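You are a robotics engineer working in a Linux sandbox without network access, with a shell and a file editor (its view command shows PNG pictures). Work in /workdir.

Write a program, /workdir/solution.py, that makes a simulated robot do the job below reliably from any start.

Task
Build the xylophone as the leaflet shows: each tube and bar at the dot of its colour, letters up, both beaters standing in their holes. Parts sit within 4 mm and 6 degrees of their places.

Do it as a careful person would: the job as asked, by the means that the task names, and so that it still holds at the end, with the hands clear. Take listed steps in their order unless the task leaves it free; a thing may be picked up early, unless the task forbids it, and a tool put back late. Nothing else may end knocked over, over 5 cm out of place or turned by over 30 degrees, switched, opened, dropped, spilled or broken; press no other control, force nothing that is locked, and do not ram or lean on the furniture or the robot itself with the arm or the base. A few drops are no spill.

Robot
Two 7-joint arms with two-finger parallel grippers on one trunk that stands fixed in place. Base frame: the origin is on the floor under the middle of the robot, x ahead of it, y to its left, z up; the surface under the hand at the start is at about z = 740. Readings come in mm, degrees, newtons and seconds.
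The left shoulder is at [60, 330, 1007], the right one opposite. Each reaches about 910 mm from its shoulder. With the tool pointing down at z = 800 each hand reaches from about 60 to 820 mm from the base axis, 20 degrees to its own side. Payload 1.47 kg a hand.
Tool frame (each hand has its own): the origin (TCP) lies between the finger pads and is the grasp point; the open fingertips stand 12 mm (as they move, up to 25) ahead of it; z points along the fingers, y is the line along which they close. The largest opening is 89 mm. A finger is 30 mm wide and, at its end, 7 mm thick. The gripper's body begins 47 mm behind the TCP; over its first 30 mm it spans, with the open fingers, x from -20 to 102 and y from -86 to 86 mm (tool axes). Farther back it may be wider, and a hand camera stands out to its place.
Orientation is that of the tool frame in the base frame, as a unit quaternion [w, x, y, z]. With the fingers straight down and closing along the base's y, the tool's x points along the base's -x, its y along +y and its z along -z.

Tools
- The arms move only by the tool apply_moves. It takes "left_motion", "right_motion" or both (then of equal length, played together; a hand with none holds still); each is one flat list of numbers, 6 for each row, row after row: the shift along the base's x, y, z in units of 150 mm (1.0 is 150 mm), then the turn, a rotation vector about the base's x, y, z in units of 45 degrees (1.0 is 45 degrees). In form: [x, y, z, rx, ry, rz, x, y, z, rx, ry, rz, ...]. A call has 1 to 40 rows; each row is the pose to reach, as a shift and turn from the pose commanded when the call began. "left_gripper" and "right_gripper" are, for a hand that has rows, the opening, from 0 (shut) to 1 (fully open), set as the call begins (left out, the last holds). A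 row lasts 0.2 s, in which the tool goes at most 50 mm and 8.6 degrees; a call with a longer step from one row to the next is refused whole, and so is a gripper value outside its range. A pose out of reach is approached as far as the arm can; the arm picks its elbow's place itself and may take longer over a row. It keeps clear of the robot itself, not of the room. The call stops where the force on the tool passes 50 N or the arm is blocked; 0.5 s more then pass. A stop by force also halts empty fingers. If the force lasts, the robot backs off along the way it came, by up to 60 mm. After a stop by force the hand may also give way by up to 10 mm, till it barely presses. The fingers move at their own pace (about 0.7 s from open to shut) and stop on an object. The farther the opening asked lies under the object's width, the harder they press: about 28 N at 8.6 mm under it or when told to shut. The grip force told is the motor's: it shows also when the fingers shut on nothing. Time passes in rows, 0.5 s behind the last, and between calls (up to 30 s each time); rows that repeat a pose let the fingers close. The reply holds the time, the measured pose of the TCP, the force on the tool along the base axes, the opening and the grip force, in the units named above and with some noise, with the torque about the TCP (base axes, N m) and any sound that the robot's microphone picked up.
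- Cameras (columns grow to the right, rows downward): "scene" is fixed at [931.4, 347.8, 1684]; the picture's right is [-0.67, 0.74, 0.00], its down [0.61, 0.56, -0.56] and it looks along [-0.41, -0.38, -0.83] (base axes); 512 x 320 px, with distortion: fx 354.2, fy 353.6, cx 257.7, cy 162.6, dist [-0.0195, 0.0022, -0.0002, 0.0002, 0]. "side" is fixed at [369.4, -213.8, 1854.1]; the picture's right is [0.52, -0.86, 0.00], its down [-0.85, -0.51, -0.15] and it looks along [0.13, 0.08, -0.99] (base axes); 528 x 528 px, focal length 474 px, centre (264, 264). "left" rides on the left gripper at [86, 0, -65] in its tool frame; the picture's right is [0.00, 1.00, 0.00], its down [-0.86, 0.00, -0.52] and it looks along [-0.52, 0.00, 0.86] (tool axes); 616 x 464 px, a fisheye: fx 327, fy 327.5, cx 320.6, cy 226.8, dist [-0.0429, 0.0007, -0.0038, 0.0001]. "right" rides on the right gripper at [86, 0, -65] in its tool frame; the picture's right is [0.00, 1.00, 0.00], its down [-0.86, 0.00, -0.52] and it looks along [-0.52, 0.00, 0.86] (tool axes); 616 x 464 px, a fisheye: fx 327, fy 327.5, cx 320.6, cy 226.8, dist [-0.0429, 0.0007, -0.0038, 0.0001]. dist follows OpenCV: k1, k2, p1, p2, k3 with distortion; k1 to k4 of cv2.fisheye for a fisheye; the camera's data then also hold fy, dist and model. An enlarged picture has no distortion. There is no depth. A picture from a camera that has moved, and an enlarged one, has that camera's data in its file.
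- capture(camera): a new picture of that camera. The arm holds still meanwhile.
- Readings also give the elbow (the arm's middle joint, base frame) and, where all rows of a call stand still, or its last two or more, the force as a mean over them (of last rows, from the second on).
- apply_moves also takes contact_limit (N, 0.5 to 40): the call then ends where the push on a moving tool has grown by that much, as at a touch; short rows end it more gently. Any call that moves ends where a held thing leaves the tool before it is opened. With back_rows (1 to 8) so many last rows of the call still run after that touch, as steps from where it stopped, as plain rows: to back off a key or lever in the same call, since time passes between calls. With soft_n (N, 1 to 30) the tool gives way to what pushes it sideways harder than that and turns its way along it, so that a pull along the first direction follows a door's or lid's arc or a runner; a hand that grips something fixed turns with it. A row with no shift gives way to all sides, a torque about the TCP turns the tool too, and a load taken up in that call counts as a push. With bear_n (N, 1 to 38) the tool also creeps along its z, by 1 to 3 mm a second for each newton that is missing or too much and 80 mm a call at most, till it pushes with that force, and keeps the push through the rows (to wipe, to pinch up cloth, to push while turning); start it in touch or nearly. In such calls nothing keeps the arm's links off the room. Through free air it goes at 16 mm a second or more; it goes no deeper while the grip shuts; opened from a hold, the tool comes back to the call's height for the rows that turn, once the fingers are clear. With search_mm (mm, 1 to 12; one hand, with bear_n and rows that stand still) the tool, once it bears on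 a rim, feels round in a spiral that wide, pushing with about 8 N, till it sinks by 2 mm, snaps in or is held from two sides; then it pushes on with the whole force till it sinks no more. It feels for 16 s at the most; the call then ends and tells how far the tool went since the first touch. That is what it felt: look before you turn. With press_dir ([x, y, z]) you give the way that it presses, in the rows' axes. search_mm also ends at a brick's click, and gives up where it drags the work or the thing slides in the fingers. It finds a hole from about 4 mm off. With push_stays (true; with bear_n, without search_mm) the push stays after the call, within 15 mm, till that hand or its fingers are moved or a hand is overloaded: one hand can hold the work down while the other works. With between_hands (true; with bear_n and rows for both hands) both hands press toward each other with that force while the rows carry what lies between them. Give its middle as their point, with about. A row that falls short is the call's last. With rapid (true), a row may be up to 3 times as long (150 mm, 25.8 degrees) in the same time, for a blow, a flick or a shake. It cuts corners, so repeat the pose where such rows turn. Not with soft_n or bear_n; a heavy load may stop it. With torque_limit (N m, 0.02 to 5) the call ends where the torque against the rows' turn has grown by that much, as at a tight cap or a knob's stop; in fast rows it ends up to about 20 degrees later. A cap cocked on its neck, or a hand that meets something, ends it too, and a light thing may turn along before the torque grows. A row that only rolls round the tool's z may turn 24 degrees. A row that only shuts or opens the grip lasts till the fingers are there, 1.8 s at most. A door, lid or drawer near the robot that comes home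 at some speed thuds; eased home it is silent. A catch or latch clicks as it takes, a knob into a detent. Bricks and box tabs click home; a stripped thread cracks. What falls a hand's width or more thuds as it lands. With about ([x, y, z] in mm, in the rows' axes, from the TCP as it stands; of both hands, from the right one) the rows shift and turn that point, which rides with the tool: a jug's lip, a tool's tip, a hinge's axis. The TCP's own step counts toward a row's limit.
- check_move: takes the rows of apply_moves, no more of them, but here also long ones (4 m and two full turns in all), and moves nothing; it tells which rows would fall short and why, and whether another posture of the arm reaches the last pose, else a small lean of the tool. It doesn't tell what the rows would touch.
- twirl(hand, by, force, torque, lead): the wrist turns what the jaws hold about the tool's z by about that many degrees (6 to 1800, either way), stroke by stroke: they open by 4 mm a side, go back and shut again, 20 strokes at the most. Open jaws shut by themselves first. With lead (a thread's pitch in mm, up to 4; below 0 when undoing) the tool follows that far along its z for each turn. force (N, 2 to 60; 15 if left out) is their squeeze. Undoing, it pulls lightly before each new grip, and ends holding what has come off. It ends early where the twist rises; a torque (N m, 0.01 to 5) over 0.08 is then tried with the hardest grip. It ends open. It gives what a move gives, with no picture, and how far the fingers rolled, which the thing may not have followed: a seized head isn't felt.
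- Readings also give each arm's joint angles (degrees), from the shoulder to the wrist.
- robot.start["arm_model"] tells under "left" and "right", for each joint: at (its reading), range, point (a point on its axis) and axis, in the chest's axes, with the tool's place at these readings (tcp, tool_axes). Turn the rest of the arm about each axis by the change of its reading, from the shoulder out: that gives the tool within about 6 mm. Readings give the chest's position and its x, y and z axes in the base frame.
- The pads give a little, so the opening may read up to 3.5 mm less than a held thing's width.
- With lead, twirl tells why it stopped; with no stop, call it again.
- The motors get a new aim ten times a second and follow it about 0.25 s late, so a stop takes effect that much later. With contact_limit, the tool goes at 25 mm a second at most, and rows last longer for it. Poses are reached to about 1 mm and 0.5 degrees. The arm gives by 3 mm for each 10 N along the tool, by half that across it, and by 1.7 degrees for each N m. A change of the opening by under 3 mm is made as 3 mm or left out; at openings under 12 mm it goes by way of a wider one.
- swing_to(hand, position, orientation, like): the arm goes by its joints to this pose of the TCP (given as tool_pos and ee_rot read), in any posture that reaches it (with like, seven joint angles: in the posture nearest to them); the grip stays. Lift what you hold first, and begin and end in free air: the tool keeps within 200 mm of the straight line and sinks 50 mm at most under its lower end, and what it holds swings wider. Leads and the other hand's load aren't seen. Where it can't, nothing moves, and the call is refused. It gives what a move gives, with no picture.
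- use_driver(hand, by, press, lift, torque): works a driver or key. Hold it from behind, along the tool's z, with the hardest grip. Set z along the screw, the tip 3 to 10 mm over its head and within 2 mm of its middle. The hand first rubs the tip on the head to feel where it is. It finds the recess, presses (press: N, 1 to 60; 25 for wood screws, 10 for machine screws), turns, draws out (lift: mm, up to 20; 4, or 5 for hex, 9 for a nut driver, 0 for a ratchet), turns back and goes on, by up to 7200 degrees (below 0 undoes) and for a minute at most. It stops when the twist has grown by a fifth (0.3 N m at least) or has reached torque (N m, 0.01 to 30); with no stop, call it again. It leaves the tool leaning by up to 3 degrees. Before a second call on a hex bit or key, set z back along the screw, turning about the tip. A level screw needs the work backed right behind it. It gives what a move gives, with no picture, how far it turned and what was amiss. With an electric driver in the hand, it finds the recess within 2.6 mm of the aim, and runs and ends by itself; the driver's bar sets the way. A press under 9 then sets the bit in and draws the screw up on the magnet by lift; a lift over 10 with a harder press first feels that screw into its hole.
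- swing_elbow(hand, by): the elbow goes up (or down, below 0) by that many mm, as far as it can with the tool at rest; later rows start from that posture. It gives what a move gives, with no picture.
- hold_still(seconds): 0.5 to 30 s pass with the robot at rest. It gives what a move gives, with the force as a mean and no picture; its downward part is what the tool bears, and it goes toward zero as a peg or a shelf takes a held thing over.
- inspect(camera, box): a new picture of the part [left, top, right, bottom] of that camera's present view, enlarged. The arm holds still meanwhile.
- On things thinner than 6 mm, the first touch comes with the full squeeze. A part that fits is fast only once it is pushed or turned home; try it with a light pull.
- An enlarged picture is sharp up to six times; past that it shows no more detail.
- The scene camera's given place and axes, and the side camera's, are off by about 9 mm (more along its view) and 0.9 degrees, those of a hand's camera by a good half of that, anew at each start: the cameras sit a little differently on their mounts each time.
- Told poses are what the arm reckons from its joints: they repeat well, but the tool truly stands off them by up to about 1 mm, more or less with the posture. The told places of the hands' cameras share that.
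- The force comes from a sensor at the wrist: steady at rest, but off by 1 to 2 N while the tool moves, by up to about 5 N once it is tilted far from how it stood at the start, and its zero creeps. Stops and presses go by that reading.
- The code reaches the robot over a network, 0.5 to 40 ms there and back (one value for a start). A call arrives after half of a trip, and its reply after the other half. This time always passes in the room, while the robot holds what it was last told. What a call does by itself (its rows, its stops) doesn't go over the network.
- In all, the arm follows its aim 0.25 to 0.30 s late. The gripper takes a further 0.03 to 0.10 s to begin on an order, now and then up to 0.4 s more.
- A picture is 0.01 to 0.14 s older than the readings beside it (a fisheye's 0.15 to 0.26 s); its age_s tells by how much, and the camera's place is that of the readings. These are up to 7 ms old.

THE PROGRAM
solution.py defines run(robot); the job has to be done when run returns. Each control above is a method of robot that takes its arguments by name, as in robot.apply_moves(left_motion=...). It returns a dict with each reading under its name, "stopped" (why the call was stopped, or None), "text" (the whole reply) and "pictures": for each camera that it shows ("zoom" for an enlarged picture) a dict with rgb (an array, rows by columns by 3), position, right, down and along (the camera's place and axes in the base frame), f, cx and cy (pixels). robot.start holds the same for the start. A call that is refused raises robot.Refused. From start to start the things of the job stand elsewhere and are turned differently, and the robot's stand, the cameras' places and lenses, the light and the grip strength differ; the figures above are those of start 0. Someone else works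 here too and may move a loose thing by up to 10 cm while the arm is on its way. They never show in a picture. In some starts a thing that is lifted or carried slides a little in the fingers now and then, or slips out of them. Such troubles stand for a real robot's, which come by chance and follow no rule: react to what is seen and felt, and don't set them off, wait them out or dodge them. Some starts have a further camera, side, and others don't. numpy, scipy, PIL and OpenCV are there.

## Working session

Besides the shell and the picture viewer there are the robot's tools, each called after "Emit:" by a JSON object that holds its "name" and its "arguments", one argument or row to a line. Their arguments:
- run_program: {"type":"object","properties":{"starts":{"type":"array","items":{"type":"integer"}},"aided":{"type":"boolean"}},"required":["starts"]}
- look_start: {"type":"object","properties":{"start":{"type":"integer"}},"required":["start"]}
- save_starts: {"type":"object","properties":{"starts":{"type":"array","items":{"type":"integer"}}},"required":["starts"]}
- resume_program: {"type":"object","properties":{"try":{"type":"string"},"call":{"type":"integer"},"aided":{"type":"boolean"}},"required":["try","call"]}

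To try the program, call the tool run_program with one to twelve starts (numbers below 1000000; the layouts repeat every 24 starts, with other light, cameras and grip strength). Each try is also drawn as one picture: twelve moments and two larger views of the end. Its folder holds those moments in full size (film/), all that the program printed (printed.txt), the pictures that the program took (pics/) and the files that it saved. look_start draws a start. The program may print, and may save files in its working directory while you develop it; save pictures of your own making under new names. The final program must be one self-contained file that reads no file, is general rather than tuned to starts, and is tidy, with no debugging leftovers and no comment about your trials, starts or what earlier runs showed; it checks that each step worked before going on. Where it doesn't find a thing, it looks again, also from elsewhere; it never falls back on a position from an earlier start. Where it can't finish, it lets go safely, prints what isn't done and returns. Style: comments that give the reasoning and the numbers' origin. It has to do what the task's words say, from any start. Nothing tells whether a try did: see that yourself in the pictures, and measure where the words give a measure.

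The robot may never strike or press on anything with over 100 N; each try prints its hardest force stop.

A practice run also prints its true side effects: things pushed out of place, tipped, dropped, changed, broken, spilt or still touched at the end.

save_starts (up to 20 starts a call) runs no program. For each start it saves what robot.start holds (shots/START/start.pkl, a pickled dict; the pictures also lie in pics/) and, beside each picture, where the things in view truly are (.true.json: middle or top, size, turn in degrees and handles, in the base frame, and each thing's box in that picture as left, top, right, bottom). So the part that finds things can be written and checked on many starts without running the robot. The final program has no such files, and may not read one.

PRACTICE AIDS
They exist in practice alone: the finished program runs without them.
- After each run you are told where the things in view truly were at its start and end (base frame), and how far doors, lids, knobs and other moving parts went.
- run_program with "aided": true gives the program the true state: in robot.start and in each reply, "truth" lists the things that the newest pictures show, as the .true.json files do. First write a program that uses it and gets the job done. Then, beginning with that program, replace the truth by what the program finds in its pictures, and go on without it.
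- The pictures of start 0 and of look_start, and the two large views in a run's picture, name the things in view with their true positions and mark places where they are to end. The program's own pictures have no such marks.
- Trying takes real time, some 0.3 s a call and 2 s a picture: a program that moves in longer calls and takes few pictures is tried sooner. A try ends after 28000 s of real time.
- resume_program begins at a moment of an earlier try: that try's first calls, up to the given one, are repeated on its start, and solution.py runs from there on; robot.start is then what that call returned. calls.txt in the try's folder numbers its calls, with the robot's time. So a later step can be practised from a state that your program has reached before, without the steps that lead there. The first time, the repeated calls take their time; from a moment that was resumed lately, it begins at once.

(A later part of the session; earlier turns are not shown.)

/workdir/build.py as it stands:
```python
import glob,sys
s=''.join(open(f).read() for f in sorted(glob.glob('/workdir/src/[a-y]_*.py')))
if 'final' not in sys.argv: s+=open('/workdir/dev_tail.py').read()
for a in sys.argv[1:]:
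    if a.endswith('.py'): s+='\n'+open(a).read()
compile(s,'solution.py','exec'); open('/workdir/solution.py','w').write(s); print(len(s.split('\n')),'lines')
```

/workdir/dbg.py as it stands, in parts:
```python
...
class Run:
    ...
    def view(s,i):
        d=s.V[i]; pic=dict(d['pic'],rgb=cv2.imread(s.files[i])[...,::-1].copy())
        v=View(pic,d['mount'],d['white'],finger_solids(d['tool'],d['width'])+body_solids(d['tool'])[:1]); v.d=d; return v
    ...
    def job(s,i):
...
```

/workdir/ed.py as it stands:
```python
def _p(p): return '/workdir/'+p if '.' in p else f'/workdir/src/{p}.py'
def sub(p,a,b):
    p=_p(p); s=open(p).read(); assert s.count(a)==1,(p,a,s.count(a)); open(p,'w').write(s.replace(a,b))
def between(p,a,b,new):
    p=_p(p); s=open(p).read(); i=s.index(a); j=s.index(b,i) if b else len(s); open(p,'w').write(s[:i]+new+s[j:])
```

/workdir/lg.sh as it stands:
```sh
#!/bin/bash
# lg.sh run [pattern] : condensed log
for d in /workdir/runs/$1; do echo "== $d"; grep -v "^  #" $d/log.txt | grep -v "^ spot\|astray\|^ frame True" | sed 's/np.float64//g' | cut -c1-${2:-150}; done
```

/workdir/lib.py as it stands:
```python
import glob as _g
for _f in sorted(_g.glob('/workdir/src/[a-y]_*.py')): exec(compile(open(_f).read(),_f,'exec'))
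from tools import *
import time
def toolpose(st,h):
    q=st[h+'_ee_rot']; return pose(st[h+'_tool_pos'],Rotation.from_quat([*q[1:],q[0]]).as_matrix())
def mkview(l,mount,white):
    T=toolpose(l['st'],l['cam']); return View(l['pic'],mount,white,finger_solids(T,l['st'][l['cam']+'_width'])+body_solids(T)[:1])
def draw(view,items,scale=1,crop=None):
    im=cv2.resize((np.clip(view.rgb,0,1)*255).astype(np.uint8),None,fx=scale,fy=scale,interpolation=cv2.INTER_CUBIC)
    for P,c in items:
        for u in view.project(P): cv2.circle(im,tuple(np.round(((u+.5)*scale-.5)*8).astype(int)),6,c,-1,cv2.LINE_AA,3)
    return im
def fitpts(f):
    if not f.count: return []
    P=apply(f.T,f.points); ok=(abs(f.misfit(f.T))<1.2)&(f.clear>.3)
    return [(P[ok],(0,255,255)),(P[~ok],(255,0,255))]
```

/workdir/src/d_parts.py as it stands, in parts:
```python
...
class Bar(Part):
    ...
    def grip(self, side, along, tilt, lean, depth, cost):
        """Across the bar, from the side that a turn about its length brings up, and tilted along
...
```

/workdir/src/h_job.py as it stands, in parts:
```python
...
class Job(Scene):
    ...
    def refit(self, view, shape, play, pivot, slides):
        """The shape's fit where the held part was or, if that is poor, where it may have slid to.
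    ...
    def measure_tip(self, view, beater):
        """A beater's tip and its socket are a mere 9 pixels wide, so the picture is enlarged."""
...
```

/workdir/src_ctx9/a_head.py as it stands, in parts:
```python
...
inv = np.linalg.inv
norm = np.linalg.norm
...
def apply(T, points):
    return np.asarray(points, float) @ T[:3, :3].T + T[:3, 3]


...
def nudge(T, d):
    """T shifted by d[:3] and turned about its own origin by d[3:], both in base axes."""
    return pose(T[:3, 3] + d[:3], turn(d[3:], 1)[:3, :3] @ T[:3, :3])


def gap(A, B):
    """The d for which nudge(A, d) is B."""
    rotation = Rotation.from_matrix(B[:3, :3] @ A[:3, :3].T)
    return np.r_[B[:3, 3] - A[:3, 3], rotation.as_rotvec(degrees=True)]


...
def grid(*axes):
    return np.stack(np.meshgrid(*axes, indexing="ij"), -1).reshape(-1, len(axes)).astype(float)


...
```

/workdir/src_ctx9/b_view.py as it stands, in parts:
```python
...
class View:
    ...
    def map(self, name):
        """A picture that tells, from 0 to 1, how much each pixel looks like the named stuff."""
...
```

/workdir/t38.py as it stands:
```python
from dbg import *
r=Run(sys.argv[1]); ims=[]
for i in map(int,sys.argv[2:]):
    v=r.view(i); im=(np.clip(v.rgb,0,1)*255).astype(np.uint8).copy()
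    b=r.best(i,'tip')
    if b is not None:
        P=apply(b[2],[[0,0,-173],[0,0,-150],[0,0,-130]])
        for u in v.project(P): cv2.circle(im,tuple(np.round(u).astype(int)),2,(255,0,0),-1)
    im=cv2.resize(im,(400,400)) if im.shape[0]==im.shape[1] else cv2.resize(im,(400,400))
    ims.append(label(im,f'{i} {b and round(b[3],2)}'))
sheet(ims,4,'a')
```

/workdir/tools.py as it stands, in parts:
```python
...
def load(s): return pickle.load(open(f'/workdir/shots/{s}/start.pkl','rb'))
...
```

```bash
cd /workdir; export OMP_NUM_THREADS=1; ./lg.sh 026_start10 150 | sed -n '/INSTALL orange tube/,$p' | head -40; ./lg.sh 026_start14 150 | sed -n '/INSTALL beater 1/,$p' | cut -c1-110 | head -90; python3 - <<'E'
from PIL import Image
im=Image.open('runs/026_start10/film.png'); print(im.size)
E
```

```text
INSTALL orange tube call 84 cpu 31
 close v21 1.0 [486 145 817] err[0 0 1] tilt0/0
 PICK 2.2 l az45 tilt33 lean-0 open 49 direct
INJECT at [553 102 942]
SETBACK #94 injected drop
 SPOT v23 orange tube 0.58 [571 85 780] err[-3 25 7] tilt83/85
 SPOT v24 orange tube 0.56 [570 106 756] err[2 -6 -8] tilt95/85
 SPOT v25 orange tube 0.6 [566 61 843] err[-19 5 87] tilt108/85
 SPOT v26 orange tube 0.52 [652 -57 848] err[61 -120 106] tilt134/85
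 SPOT v27 orange tube 0.32 [827 -23 820] err[228 -112 13] tilt0/85
 SPOT v28 orange tube 0.58 [468 585 756] err[-130 459 -2] tilt106/85
 SPOT v29 orange tube 0.58 [559 5 857] err[-47 -106 120] tilt143/85
 SPOT v30 orange tube 0.75 [541 521 770] err[-53 397 16] tilt111/85
 close v31 0.52 False 
 SPOT v30 orange tube 0.88 [503 535 808] err[-103 411 28] tilt71/85
 close v32 0.51 False 
 SPOT v33 orange tube 0.14 [671 24 916] err[72 -65 110] tilt0/85
 SPOT v34 orange tube 0.46 [587 -226 848] err[23 -324 93] tilt109/85
 SPOT v35 orange tube 0.0 False 
 SPOT v36 orange tube 0.53 [599 141 802] err[-13 27 8] tilt47/85
 SPOT v37 orange tube 0.62 [572 102 744] err[-25 4 13] tilt167/85
 close v38 0.69 [577 94 745] err[-24 14 15] tilt167/85
 close v39 0.69 [578 102 752] err[-29 7 22] tilt165/85
 close v40 0.85 [569 100 753] err[-20 7 22] tilt162/85
 close v41 0.28 False 
 close v42 0.59 False 
 SPOT v43 orange tube 0.52 [570 94 756] err[-4 35 -7] tilt97/85
 SPOT v44 orange tube 0.62 [578 101 768] err[-12 13 38] tilt166/85
 close v45 0.65 [575 99 767] err[-25 16 37] tilt171/85
 close v46 0.78 [576 100 763] err[-30 5 33] tilt167/85
 close v47 0.82 [571 102 763] err[-18 7 31] tilt162/85
 SPOT v44 orange tube 0.64 [624 233 814] err[44 142 12] tilt29/85
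 close v48 0.37 False 
 SPOT v49 orange tube 0.57 [568 59 846] err[-18 4 90] tilt108/85
Traceback (most recent call last):
  File "solution.py", line 2175, in run
    try: DEV(_Tap(robot)) if 'DEV' in globals() else _run(_Tap(robot))
         ~~~^^^^^^^^^^^^^
  File "solution.py", line 2198, in DEV
    _run(robot)
INSTALL beater 1 call 409 cpu 166
 close v82 1.0 [755 345 917] err[0 0 -1] tilt0/0
 PICK 3.1 l az45 tilt61 lean-0 open 40 direct
   TEXT ['heard: thud']
INJECT at [738 185 1025]
SETBACK #422 injected drop
 SPOT v84 beater 1 0.96 [713 129 752] err[-1 0 0] tilt87/87
 close v85 0.95 [713 129 752] err[0 0 0] tilt87/87
 close v86 0.85 [714 128 752] err[0 -1 0] tilt87/87
 PICK 12.1 l az74 tilt2 lean-0 open 23 STAGE
SETBACK #446 it isn't seen well in the fingers
 let go [613 248 752] tilt 87
 close v88 0.88 [613 247 752] err[-1 0 0] tilt87/87
 PICK 12.8 l az-30 tilt28 lean0 open 40 direct
 grip v89 0.50/26 best0.82 [2.1 0.6 -4.7 0 -90 0] err[30 -69 80] tilt90/3
 tip v90 [0 0 0 -0.2 0 -0.1] sup 0.47 socket 0.00 [0 0] err[31 -69 80] tilt90/3
 grip v91 0.83/24 best0.83 [-1 0 1.1 0 0 0] err[-75 28 -76] tilt0/87
 tip v92 [0 0 0 3.4 0 2] sup 0.53 socket 0.87 [-0.3 0.1] err[-73 33 -76] tilt4/87
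 grip v93 0.68/25 best0.77 [1.2 0.4 -1 0 -25 0] err[-107 41 -67] tilt25/87
 tip v94 [0 0 0 0 0 0] sup 0.46 socket 0.18 [0 0] err[-107 41 -67] tilt25/87
 grip v95 0.88/25 best0.88 [-1.6 -0.3 0.9 0 0 0] err[-50 56 -110] tilt0/112
 tip v96 [0 0 0 0 26.5 0] sup 0.71 socket 0.14 [0 0] err[-28 29 -102] tilt26/112
SETBACK #471 it can't be put there as it is held
 grip v97 0.78/25 best0.80 [-0.4 0 -2 0 0 0] err[-77 -74 2] tilt72/71
 let go [584 380 796] tilt 72
 close v99 0.0 False 
 close v100 0.0 False 
 SPOT v101 beater 1 0.88 [634 242 752] err[9 -7 -27] tilt87/107
 close v102 0.93 [634 241 752] err[7 -5 -27] tilt87/107
 close v103 0.87 [634 241 752] err[9 -6 -27] tilt87/107
 PICK 18.7 l az-144 tilt-26 lean-15 open 40 direct
 grip v104 1.00/24 best1.00 [-0.3 0.5 -0.4 0 0 0] err[24 13 -6] tilt0/20
 tip v105 [0 0 0 0.4 -0.1 0.7] sup 0.44 socket 0.18 [0 0] err[23 14 -6] tilt1/20
SETBACK #518 the arm doesn't reach there
SETBACK #521 the arm doesn't reach there
 let go [541 253 752] tilt 88
 close v107 0.91 [546 255 753] err[0 -2 15] tilt107/97
 close v108 0.94 [545 255 752] err[1 1 -14] tilt87/97
 close v109 0.88 [546 254 752] err[2 0 -14] tilt87/97
 close v110 0.83 [545 255 752] err[1 1 -14] tilt87/97
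 PICK 28.0 l az-113 tilt-17 lean-15 open 40 direct
 grip v111 0.96/26 best0.96 [0.3 0.8 0 0 0 0] err[3 -13 -1] tilt0/9
 tip v112 [0 0 0 0.3 -9.6 1.1] sup 0.79 socket 0.00 [0 0] err[-1 0 0] tilt10/9
SETBACK #553 it can't be put there as it is held
 grip v113 1.00/26 best1.00 [-0.4 -0.3 0.3 0 0 0] err[1 0 0] tilt87/87
 let go [544 401 767] tilt 87
 close v115 0.88 [544 400 767] err[1 0 2] tilt87/86
 PICK 5.4 l az120 tilt-26 lean0 open 40 direct
 grip v116 0.96/26 best0.96 [-0.1 0.8 -0.5 0 0 0] err[-3 1 0] tilt0/2
 tip v117 [0 0 0 0.3 1.5 0.5] sup 0.70 socket 0.00 [0 0] err[-1 -1 0] tilt2/2
 grip v118 1.00/26 best1.00 [-0.1 0.2 0.1 0 0 0] err[-1 0 0] tilt1/0
 tip v119 [0 0 0 0 0.2 0] sup 0.57 socket 1.00 [-0.6 -0.1] err[-1 -1 0] tilt0/0
 peck in az-52 tilt59 lean1
 let go [809 55 963] tilt 0
 CHECK v120 beater 1 1.0 [-3.2 3.5 -2.4 0 0 0] err[-3 2 -3] tilt0/2
INSTALL beater 2 call 588 cpu 224
 close v121 0.92 [759 428 916] err[2 1 -2] tilt0/2
 PICK 5.6 l az-30 tilt61 lean-0 open 40 direct
INJECT at [741 362 991]
SETBACK #598 injected drop
 SPOT v123 beater 2 0.91 [757 218 752] err[9 6 -35] tilt87/113
 close v124 0.9 [756 217 752] err[7 6 -35] tilt87/113
 close v125 0.94 [757 217 754] err[0 0 2] tilt113/113
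 close v126 1.0 [757 217 754] err[-1 -4 12] tilt120/113
 PICK 8.8 l az-95 tilt1 lean-2 open 40 STAGE
 grip v127 0.96/26 best0.96 [0.5 0.6 -0.5 0 0 0] err[0 3 17] tilt87/76
 let go [544 268 755] tilt 87
 close v128 0.91 [547 274 752] err[2 5 -11] tilt87/90
 PICK 6.6 l az-120 tilt-26 lean-0 open 40 direct
 grip v129 0.03/25 best0.96 [2.3 0.7 -9.8 0 0 0] err[-1 -2 0] tilt0/1
 tip v130 [0 0 0 0.4 1.1 0.8] sup 0.94 socket 0.00 [0 0] err[0 -1 0] tilt1/1
 grip v131 0.96/25 best0.96 [0.2 0.1 -0.3 0 0 0] err[0 -1 0] tilt0/1
 tip v132 [0 0 0 -1.3 0 -2.3] sup 0.41 socket 0.60 [0 0] err[0 -5 1] tilt3/1
 peck MISS az8 tilt60 lean-2
 grip v133 1.00/25 best1.00 [-0.2 -0.4 0.2 0 0 0] err[1 -4 0] tilt0/3
 tip v134 [0 0 0 0 0 0] sup 0.42 socket 0.00 [0 0] err[1 -4 0] tilt0/3
 grip v135 1.00/25 best1.00 [0.1 0.5 0 0 0 0] err[1 -5 0] tilt0/3
 tip v136 [0 0 0 0.1 0 0.1] sup 0.39 socket 1.00 [-0.1 -1.1] err[1 -5 0] tilt0/3
 peck MISS az8 tilt60 lean-2
 grip v137 0.96/26 best0.96 [0 0.1 -0.2 0 0 0] err[2 -4 0] tilt0/3
 tip v138 [0 0 0 0 0 0] sup 0.47 socket 0.00 [0 0] err[2 -4 0] tilt0/3
 grip v139 1.00/25 best1.00 [0.3 -0.2 0.2 0 0 0] err[2 -4 0] tilt0/3
 tip v140 [0 0 0 0 0 0] sup 0.31 socket 1.00 [-0.3 0.4] err[2 -4 0] tilt0/3
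 peck MISS az8 tilt60 lean-2
 grip v141 1.00/25 best1.00 [-0.2 -0.3 -0.2 0 0 0] err[2 -4 0] tilt0/3
 tip v142 [0 0 0 0 0 0] sup 0.45 socket 0.00 [0 0] err[2 -4 0] tilt0/3
 grip v143 0.98/25 best0.98 [-0.1 0.2 0.1 0 0 0] err[2 -4 0] tilt0/3
 tip v144 [0 0 0 0 0 0] sup 0.38 socket 0.73 [0.1 0.2] err[2 -4 0] tilt0/3
 peck MISS az8 tilt60 lean-2
 grip v145 1.00/25 best1.00 [0.3 -0.1 0.1 0 0 0] err[2 -5 0] tilt0/3
(1280, 1000)
```

View /workdir/runs/026_start10/film.png

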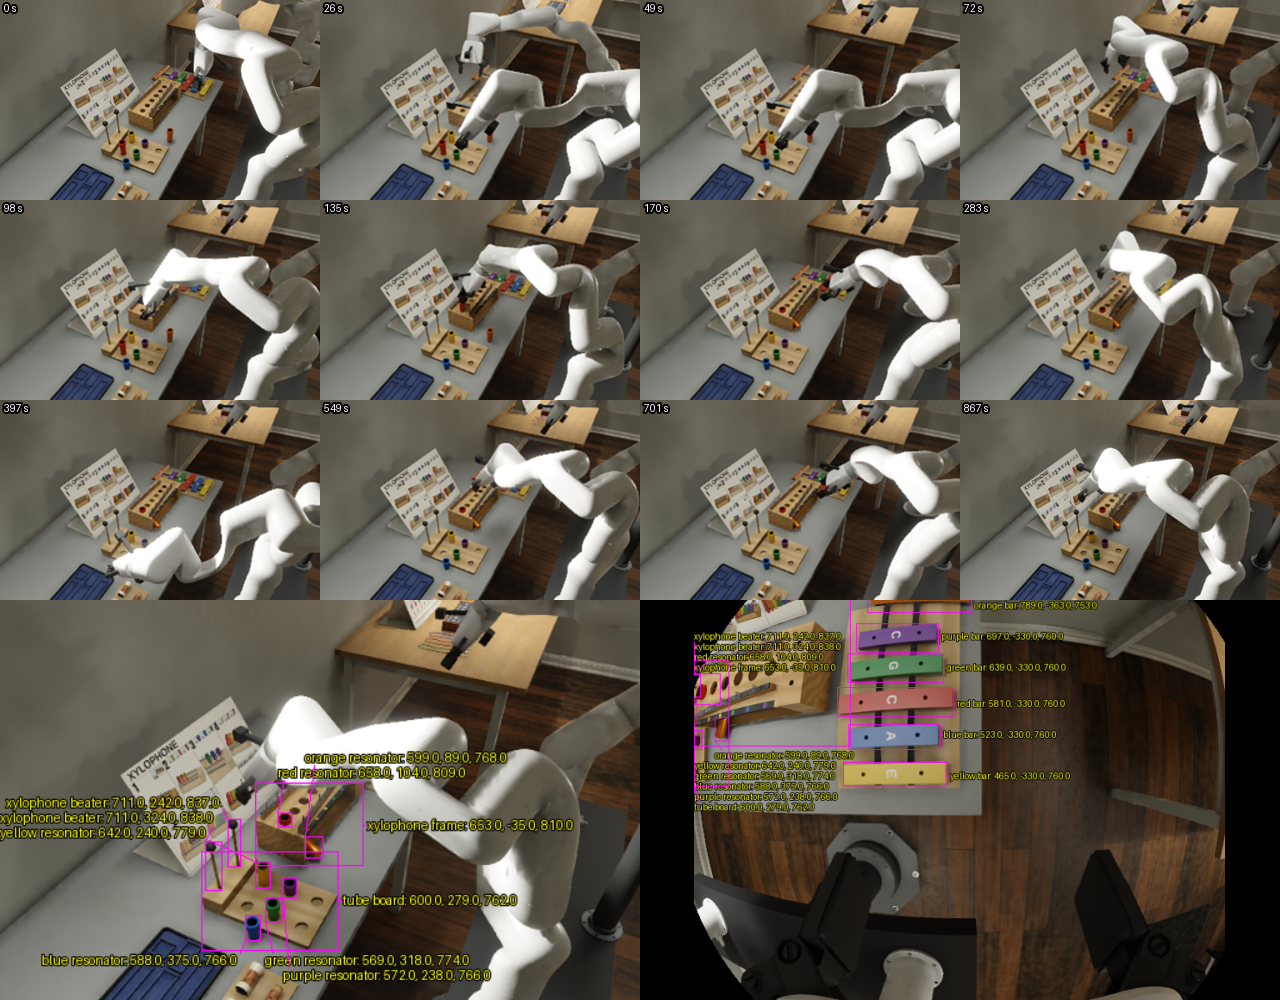

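```bash
cd /workdir; export OMP_NUM_THREADS=1; ./lg.sh 026_start14 150 | sed -n "/doesn't go in/,\$p" | cut -c1-110 | head -40; python3 t38.py 026_start14 90 92 105 112 119 130 132 134
```

```text
SETBACK #720 it doesn't go in
 grip v161 0.41/25 best0.96 [-1.1 0.1 -5.4 0 0 0] err[-3 0 8] tilt87/82
 let go [612 244 764] tilt 87
 close v163 0.88 [612 244 752] err[-3 -1 -12] tilt87/95
 PICK 11.5 l az-61 tilt-26 lean15 open 40 direct
 grip v164 1.00/26 best1.00 [-0.9 0.6 -0.4 0 0 0] err[13 1 -1] tilt0/9
 tip v165 [0 0 0 -0.2 0 -0.3] sup 0.50 socket 0.00 [0 0] err[13 1 -1] tilt0/9
 grip v166 1.00/27 best1.00 [0.2 -0.1 -0.1 0 0 0] err[12 1 -1] tilt0/9
 tip v167 [0 0 0 0 0 0] sup 0.49 socket 0.52 [0 0] err[12 1 -1] tilt0/9
 peck MISS az8 tilt62 lean-0
 grip v168 1.00/26 best1.00 [-0.3 -0.2 0.1 0 0 0] err[12 0 -1] tilt0/9
 tip v169 [0 0 0 0 0 0] sup 0.51 socket 0.00 [0 0] err[12 0 -1] tilt0/9
 grip v170 1.00/27 best1.00 [0.3 0.3 0 0 0 0] err[13 1 -2] tilt0/9
 tip v171 [0 0 0 0 0 -0.1] sup 0.55 socket 0.58 [0 0] err[13 0 -2] tilt0/9
 peck MISS az8 tilt61 lean-0
 grip v172 1.00/27 best1.00 [-0.3 0.4 0.1 0 0 0] err[13 1 -2] tilt0/10
 tip v173 [0 0 0 0.8 0 1.5] sup 0.52 socket 0.00 [0 0] err[13 3 -2] tilt2/10
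 grip v174 1.00/27 best1.00 [0.2 -0.3 0.1 0 0 0] err[14 3 -2] tilt0/9
 tip v175 [0 0 0 0 0 0] sup 0.49 socket 0.50 [0 0] err[14 3 -2] tilt0/9
 peck MISS az8 tilt61 lean1
 grip v176 1.00/27 best1.00 [0 0 0.1 0 0 0] err[13 3 -2] tilt0/10
 tip v177 [0 0 0 0 0.1 0] sup 0.52 socket 0.00 [0 0] err[13 3 -2] tilt0/10
 grip v178 1.00/26 best1.00 [0.2 0 -0.2 0 0 0] err[13 3 -2] tilt0/10
 tip v179 [0 0 0 0 0 0] sup 0.44 socket 0.64 [0 0] err[13 3 -2] tilt0/10
 peck MISS az8 tilt61 lean1
 grip v180 1.00/26 best1.00 [0.2 -0.2 -0.3 0 0 0] err[13 3 -1] tilt0/10
 tip v181 [0 0 0 0 0 0] sup 0.47 socket 0.00 [0 0] err[13 3 -1] tilt0/10
 grip v182 1.00/26 best1.00 [-0.5 -0.1 0.5 0 0 0] err[13 3 -2] tilt0/10
 tip v183 [0 0 0 0 0 0] sup 0.56 socket 0.52 [0 0] err[13 3 -2] tilt0/10
 peck MISS az8 tilt61 lean2
 grip v184 1.00/26 best1.00 [-0.1 0.2 0.2 0 0 0] err[14 3 -2] tilt0/10
 tip v185 [0 0 0 0 0 -0.1] sup 0.46 socket 0.45 [0 0] err[14 3 -2] tilt0/10
 grip v186 1.00/28 best1.00 [0 0.2 -0.2 0 0 0] err[15 3 -2] tilt0/10
 tip v187 [0 0 0 0 0 -0.1] sup 0.52 socket 0.47 [0 0] err[15 3 -2] tilt0/10
 peck MISS az8 tilt61 lean1
 grip v188 1.00/28 best1.00 [0.3 0 -0.2 0 0 0] err[14 4 -1] tilt0/10
 tip v189 [0 0 0 -0.7 0 -1.3] sup 0.60 socket 0.00 [0 0] err[15 1 -1] tilt1/10
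SETBACK #807 the arm doesn't reach there
   TEXT ['heard: thud, thud']
SETBACK #808 the left arm was stopped: stopped in row 10 (left hand): the held thing left the tool
```

View /workdir/v/a.png

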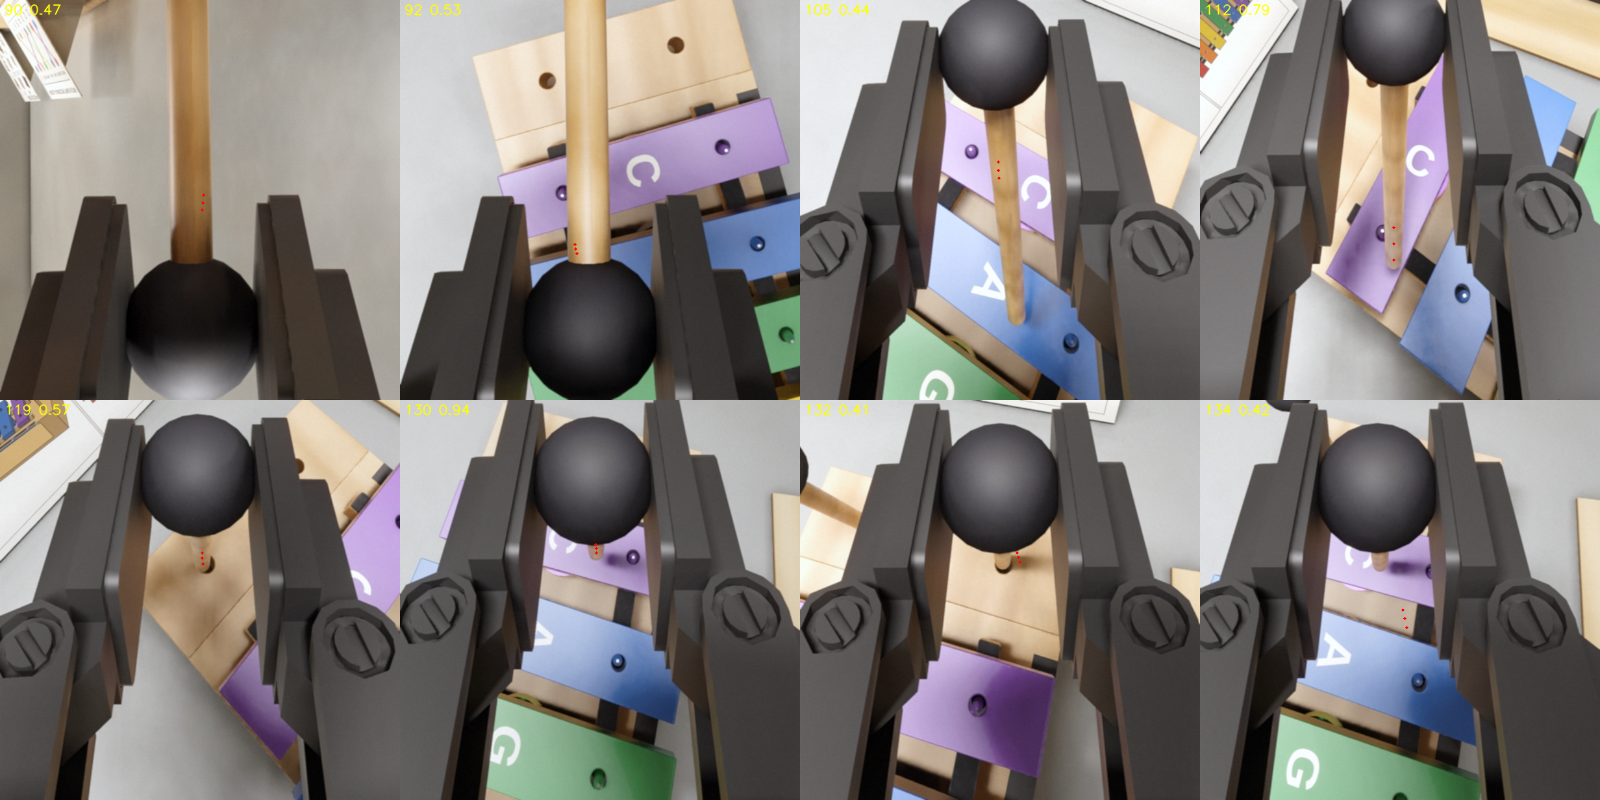

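```bash
cd /workdir; export OMP_NUM_THREADS=1; python3 - <<'E'
from ed import *
between('h_job','''        shape, turns = (part.ball''','''        fit = self.refit(view, shape, part.play''','''        if part in self.beaters:        # only the ball is fitted here, and it shows no turn
            shifts = np.arange(-12, 13, 4)
            shape, slides = part.ball, grid(shifts, [0], shifts, [0], [0], [0])
        else:
            shape, slides = part, [
                *grid(np.arange(-12, 13, 6), [0], [-5, 0, 5, 10], [0], np.arange(-30, 31, 5), [0]),
                *grid([-6, 0, 6], [0], [0, 6], [0], np.arange(-90, 91, 5), [0]),
                *self.slants(np.arange(-12, 13, 3))]
''')
between('h_job','''        # It may have stood a little aslant''','''        socket = self.frame.T @''','''        # It may have stood a little aslant when it was taken, and swung between the pads since.
        # Where its end doesn't show, the shaft still tells the slant.
        slants, ball = self.slants(np.arange(-6, 7)), self.grip.T[:3, 3]
        swings = np.outer(np.arange(-27, 27.1, 1.5), np.r_[0, 0, 0, Y])
        both = [swing + slant for swing in swings for slant in slants[::2]]
        fit = (self.refit(close, beater.tip, [0.01, 0.01, 0.01, 1, 2, 1], ball, both)
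               or self.refit(close, beater.shaft, [0.01, 0.01, 0.01, 1, 0.05, 1], ball, slants))
        if fit:
            self.grip = self.grip._replace(T=inv(self.arm.tool) @ fit.T)
''')
E
cat > t49.py <<'E'
# replay measure_tip from the logged and from disturbed grips
from dbg import *
import pickle,collections,time
tips=pickle.load(open('tips.pkl','rb')); runs={}; C=collections.Counter(); half=int(sys.argv[1]); t0=time.process_time(); n=0
rng=np.random.default_rng(1)
for name,i,good,last,log in tips:
    if not good or (hash_:=sum(map(ord,name)))%2!=half or name[:3]<'021': continue
    if name not in runs: runs={name:Run(name)}
    r=runs[name]; v=r.view(i); J=r.job(i); J.arm.enlarge=lambda *a: v; B=J.beaters[0] if not J.beaters[0].seated else J.beaters[1]
    j=next(t[1] for t in tips if t[0]==name and t[1]>=i and t[3])
    f=max((f for f in r.F if f[0]==j and f[1]=='tip'),key=lambda f:f[3]); G=inv(r.V[j]['tool'])@f[2]; G[:3,3]=J.grip.T[:3,3]; g0=J.grip; F=J.frame.T
    for kind in ('logged','off'):
        J.frame.T=F; J.trust=1.0; J.misses=[]; J.grip=g0
        if kind=='off':
            J.grip=g0._replace(T=G); d=np.r_[0,0,0,0,rng.uniform(-10,10),0]+J.slants([rng.uniform(-3,3)])[0]; J.grip=g0._replace(T=nudge(G,d)); J.misses=[0]; J.trust=0
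        e0=norm(apply(J.grip.T,B.leads)-apply(G,B.leads)); J.measure_tip(v,B); n+=1
        e=norm(apply(J.grip.T,B.leads)-apply(G,B.leads))
        k='ok<1.5' if e<1.5 else 'ok<4' if e<4 else 'nobetter' if e<e0+2 else 'WORSE'; C[kind,'deck' if last else 'look',k]+=1
        if k=='WORSE' or (kind=='logged' and e>4): print(name,i,kind,round(e0,1),round(e,1))
print(sorted(C.items()),(time.process_time()-t0)/n)
E
(python3 t49.py 0 & python3 t49.py 1; wait)
```

```text
022_start112 70 off 9.0 20.0
022_start112 77 logged 6.3 48.0
022_start99 69 off 22.0 65.1
022_start99 75 off 19.4 22.6
022_start99 77 off 20.1 34.2
024_start107 110 off 22.4 26.2
024_start109 76 off 20.2 66.8
024_start118 77 off 23.9 28.9
024_start118 84 off 9.4 43.1
[(('logged', 'deck', 'ok<1.5'), 26), (('logged', 'look', 'WORSE'), 1), (('logged', 'look', 'ok<1.5'), 22), (('logged', 'look', 'ok<4'), 3), (('off', 'deck', 'WORSE'), 1), (('off', 'deck', 'ok<1.5'), 25), (('off', 'look', 'WORSE'), 7), (('off', 'look', 'nobetter'), 2), (('off', 'look', 'ok<1.5'), 17)] 1.9580861878653846
021_start31 84 off 11.4 62.9
022_start102 76 off 22.2 43.3
022_start108 75 off 20.5 48.3
022_start113 67 off 22.0 58.8
024_start115 80 off 21.5 26.4
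024_start119 103 off 22.3 64.5
[(('logged', 'deck', 'ok<1.5'), 28), (('logged', 'look', 'ok<1.5'), 25), (('logged', 'look', 'ok<4'), 3), (('off', 'deck', 'WORSE'), 1), (('off', 'deck', 'ok<1.5'), 27), (('off', 'look', 'WORSE'), 5), (('off', 'look', 'nobetter'), 7), (('off', 'look', 'ok<1.5'), 16)] 2.26566022075
```

```bash
cd /workdir; export OMP_NUM_THREADS=1; python3 - <<'E'
from ed import *
between('h_job','''        # It may have stood a little aslant''','''        socket = self.frame.T @''','''        # It may have stood a little aslant when it was taken, and swung between the pads since.
        slants = self.slants(np.arange(-6, 7))
        swings = np.outer(np.arange(-24, 24.1, 1.5), np.r_[0, 0, 0, Y])
        for shape, swing, slides in ((beater.shaft, 0.05, slants),
                                     (beater.tip, 2, [*swings, *slants])):
            play = [0.01, 0.01, 0.01, 1, swing, 1]
            fit = self.refit(close, shape, play, self.grip.T[:3, 3], slides)
            if fit and fit.count > 24:      # a stub behind the ball would fit anywhere
                self.grip = self.grip._replace(T=inv(self.arm.tool) @ fit.T)
''')
E
(python3 t49.py 0 & python3 t49.py 1; wait); cat > t50.py <<'E'
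from dbg import *
r=Run('026_start14')
for i,g in ((130,130),(132,132),(134,134),(136,136),(119,119),(117,117),(112,112),(105,105)):
    v=r.view(i); J=r.job(i); J.arm.enlarge=lambda *a: v; B=J.beaters[0] if not J.beaters[0].seated else J.beaters[1]; J.trust=1; J.misses=[0]*(i in(134,136)); g0=J.grip.T
    J.measure_tip(v,B); print(i,gap(g0,J.grip.T).round(1),[ (round(f[3],2),f[4]) for f in r.F if f[0]==i and f[1]=='shaft'][:1])
E
python3 t50.py
```

```text
[(('logged', 'deck', 'ok<1.5'), 26), (('logged', 'look', 'ok<1.5'), 24), (('logged', 'look', 'ok<4'), 2), (('off', 'deck', 'nobetter'), 2), (('off', 'deck', 'ok<1.5'), 24), (('off', 'look', 'nobetter'), 8), (('off', 'look', 'ok<1.5'), 17), (('off', 'look', 'ok<4'), 1)] 0.6235733034903846
024_start117 84 off 14.4 22.3
[(('logged', 'deck', 'ok<1.5'), 28), (('logged', 'look', 'ok<1.5'), 25), (('logged', 'look', 'ok<4'), 3), (('off', 'deck', 'WORSE'), 1), (('off', 'deck', 'nobetter'), 4), (('off', 'deck', 'ok<1.5'), 23), (('off', 'look', 'nobetter'), 13), (('off', 'look', 'ok<1.5'), 15)] 0.6792514199017857
130 [ 0.  -0.   0.   0.4  1.1  0.8] [(0.31, 18)]
132 [-0.  0. -0. -0. -0. -0.] [(0.0, 0)]
134 [-0.  -0.  -0.   1.4 -0.4  2.4] [(0.26, 12)]
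136 [-0.  -0.  -0.   1.3 -0.5  2.3] [(0.56, 12)]
119 [ 0.   0.   0.  -0.   0.2 -0. ] [(0.6, 26)]
117 [ 0.  -0.  -0.   0.3  1.5  0.5] [(0.49, 30)]
112 [ 0.  -0.  -0.   0.3 -9.6  1.1] [(0.55, 44)]
105 [-0.  -0.  -0.   0.4 -0.1  0.7] [(0.55, 36)]
```

```bash
cd /workdir; cat runs/0{18,19,20,21,22,24,25}_*/printed.txt 2>/dev/null | grep "left the tool\|slipped" | sed -E 's/^(\w+ )?(tube|bar|beater).*/\2/' | sort | uniq -c; ls -d runs/0{18,19,20,21,22,24,25}_* | wc -l;  cat runs/02{2,4,5}_*/printed.txt | grep -v "left the tool\|is built" | sed -E 's/^\w+ (tube|bar)|^(beater) ./\1\2/; s/[0-9]+/N/g' | sort | uniq -c | sort -rn; python3 build.py
```

```text
     23 bar
     17 tube
60
      3 bar: the fingers shut to N mm, not N
      3 bar: it can't be put there as it is held
      2 tube: the fingers shut to N mm, not N
      1 tube: the left arm was stopped: stopped in row N (left hand): the arm was blocked (hand on something outside)
      1 tube: it doesn't go in
      1 beater: it isn't seen in its place
      1 bar: it doesn't go in
2185 lines
```

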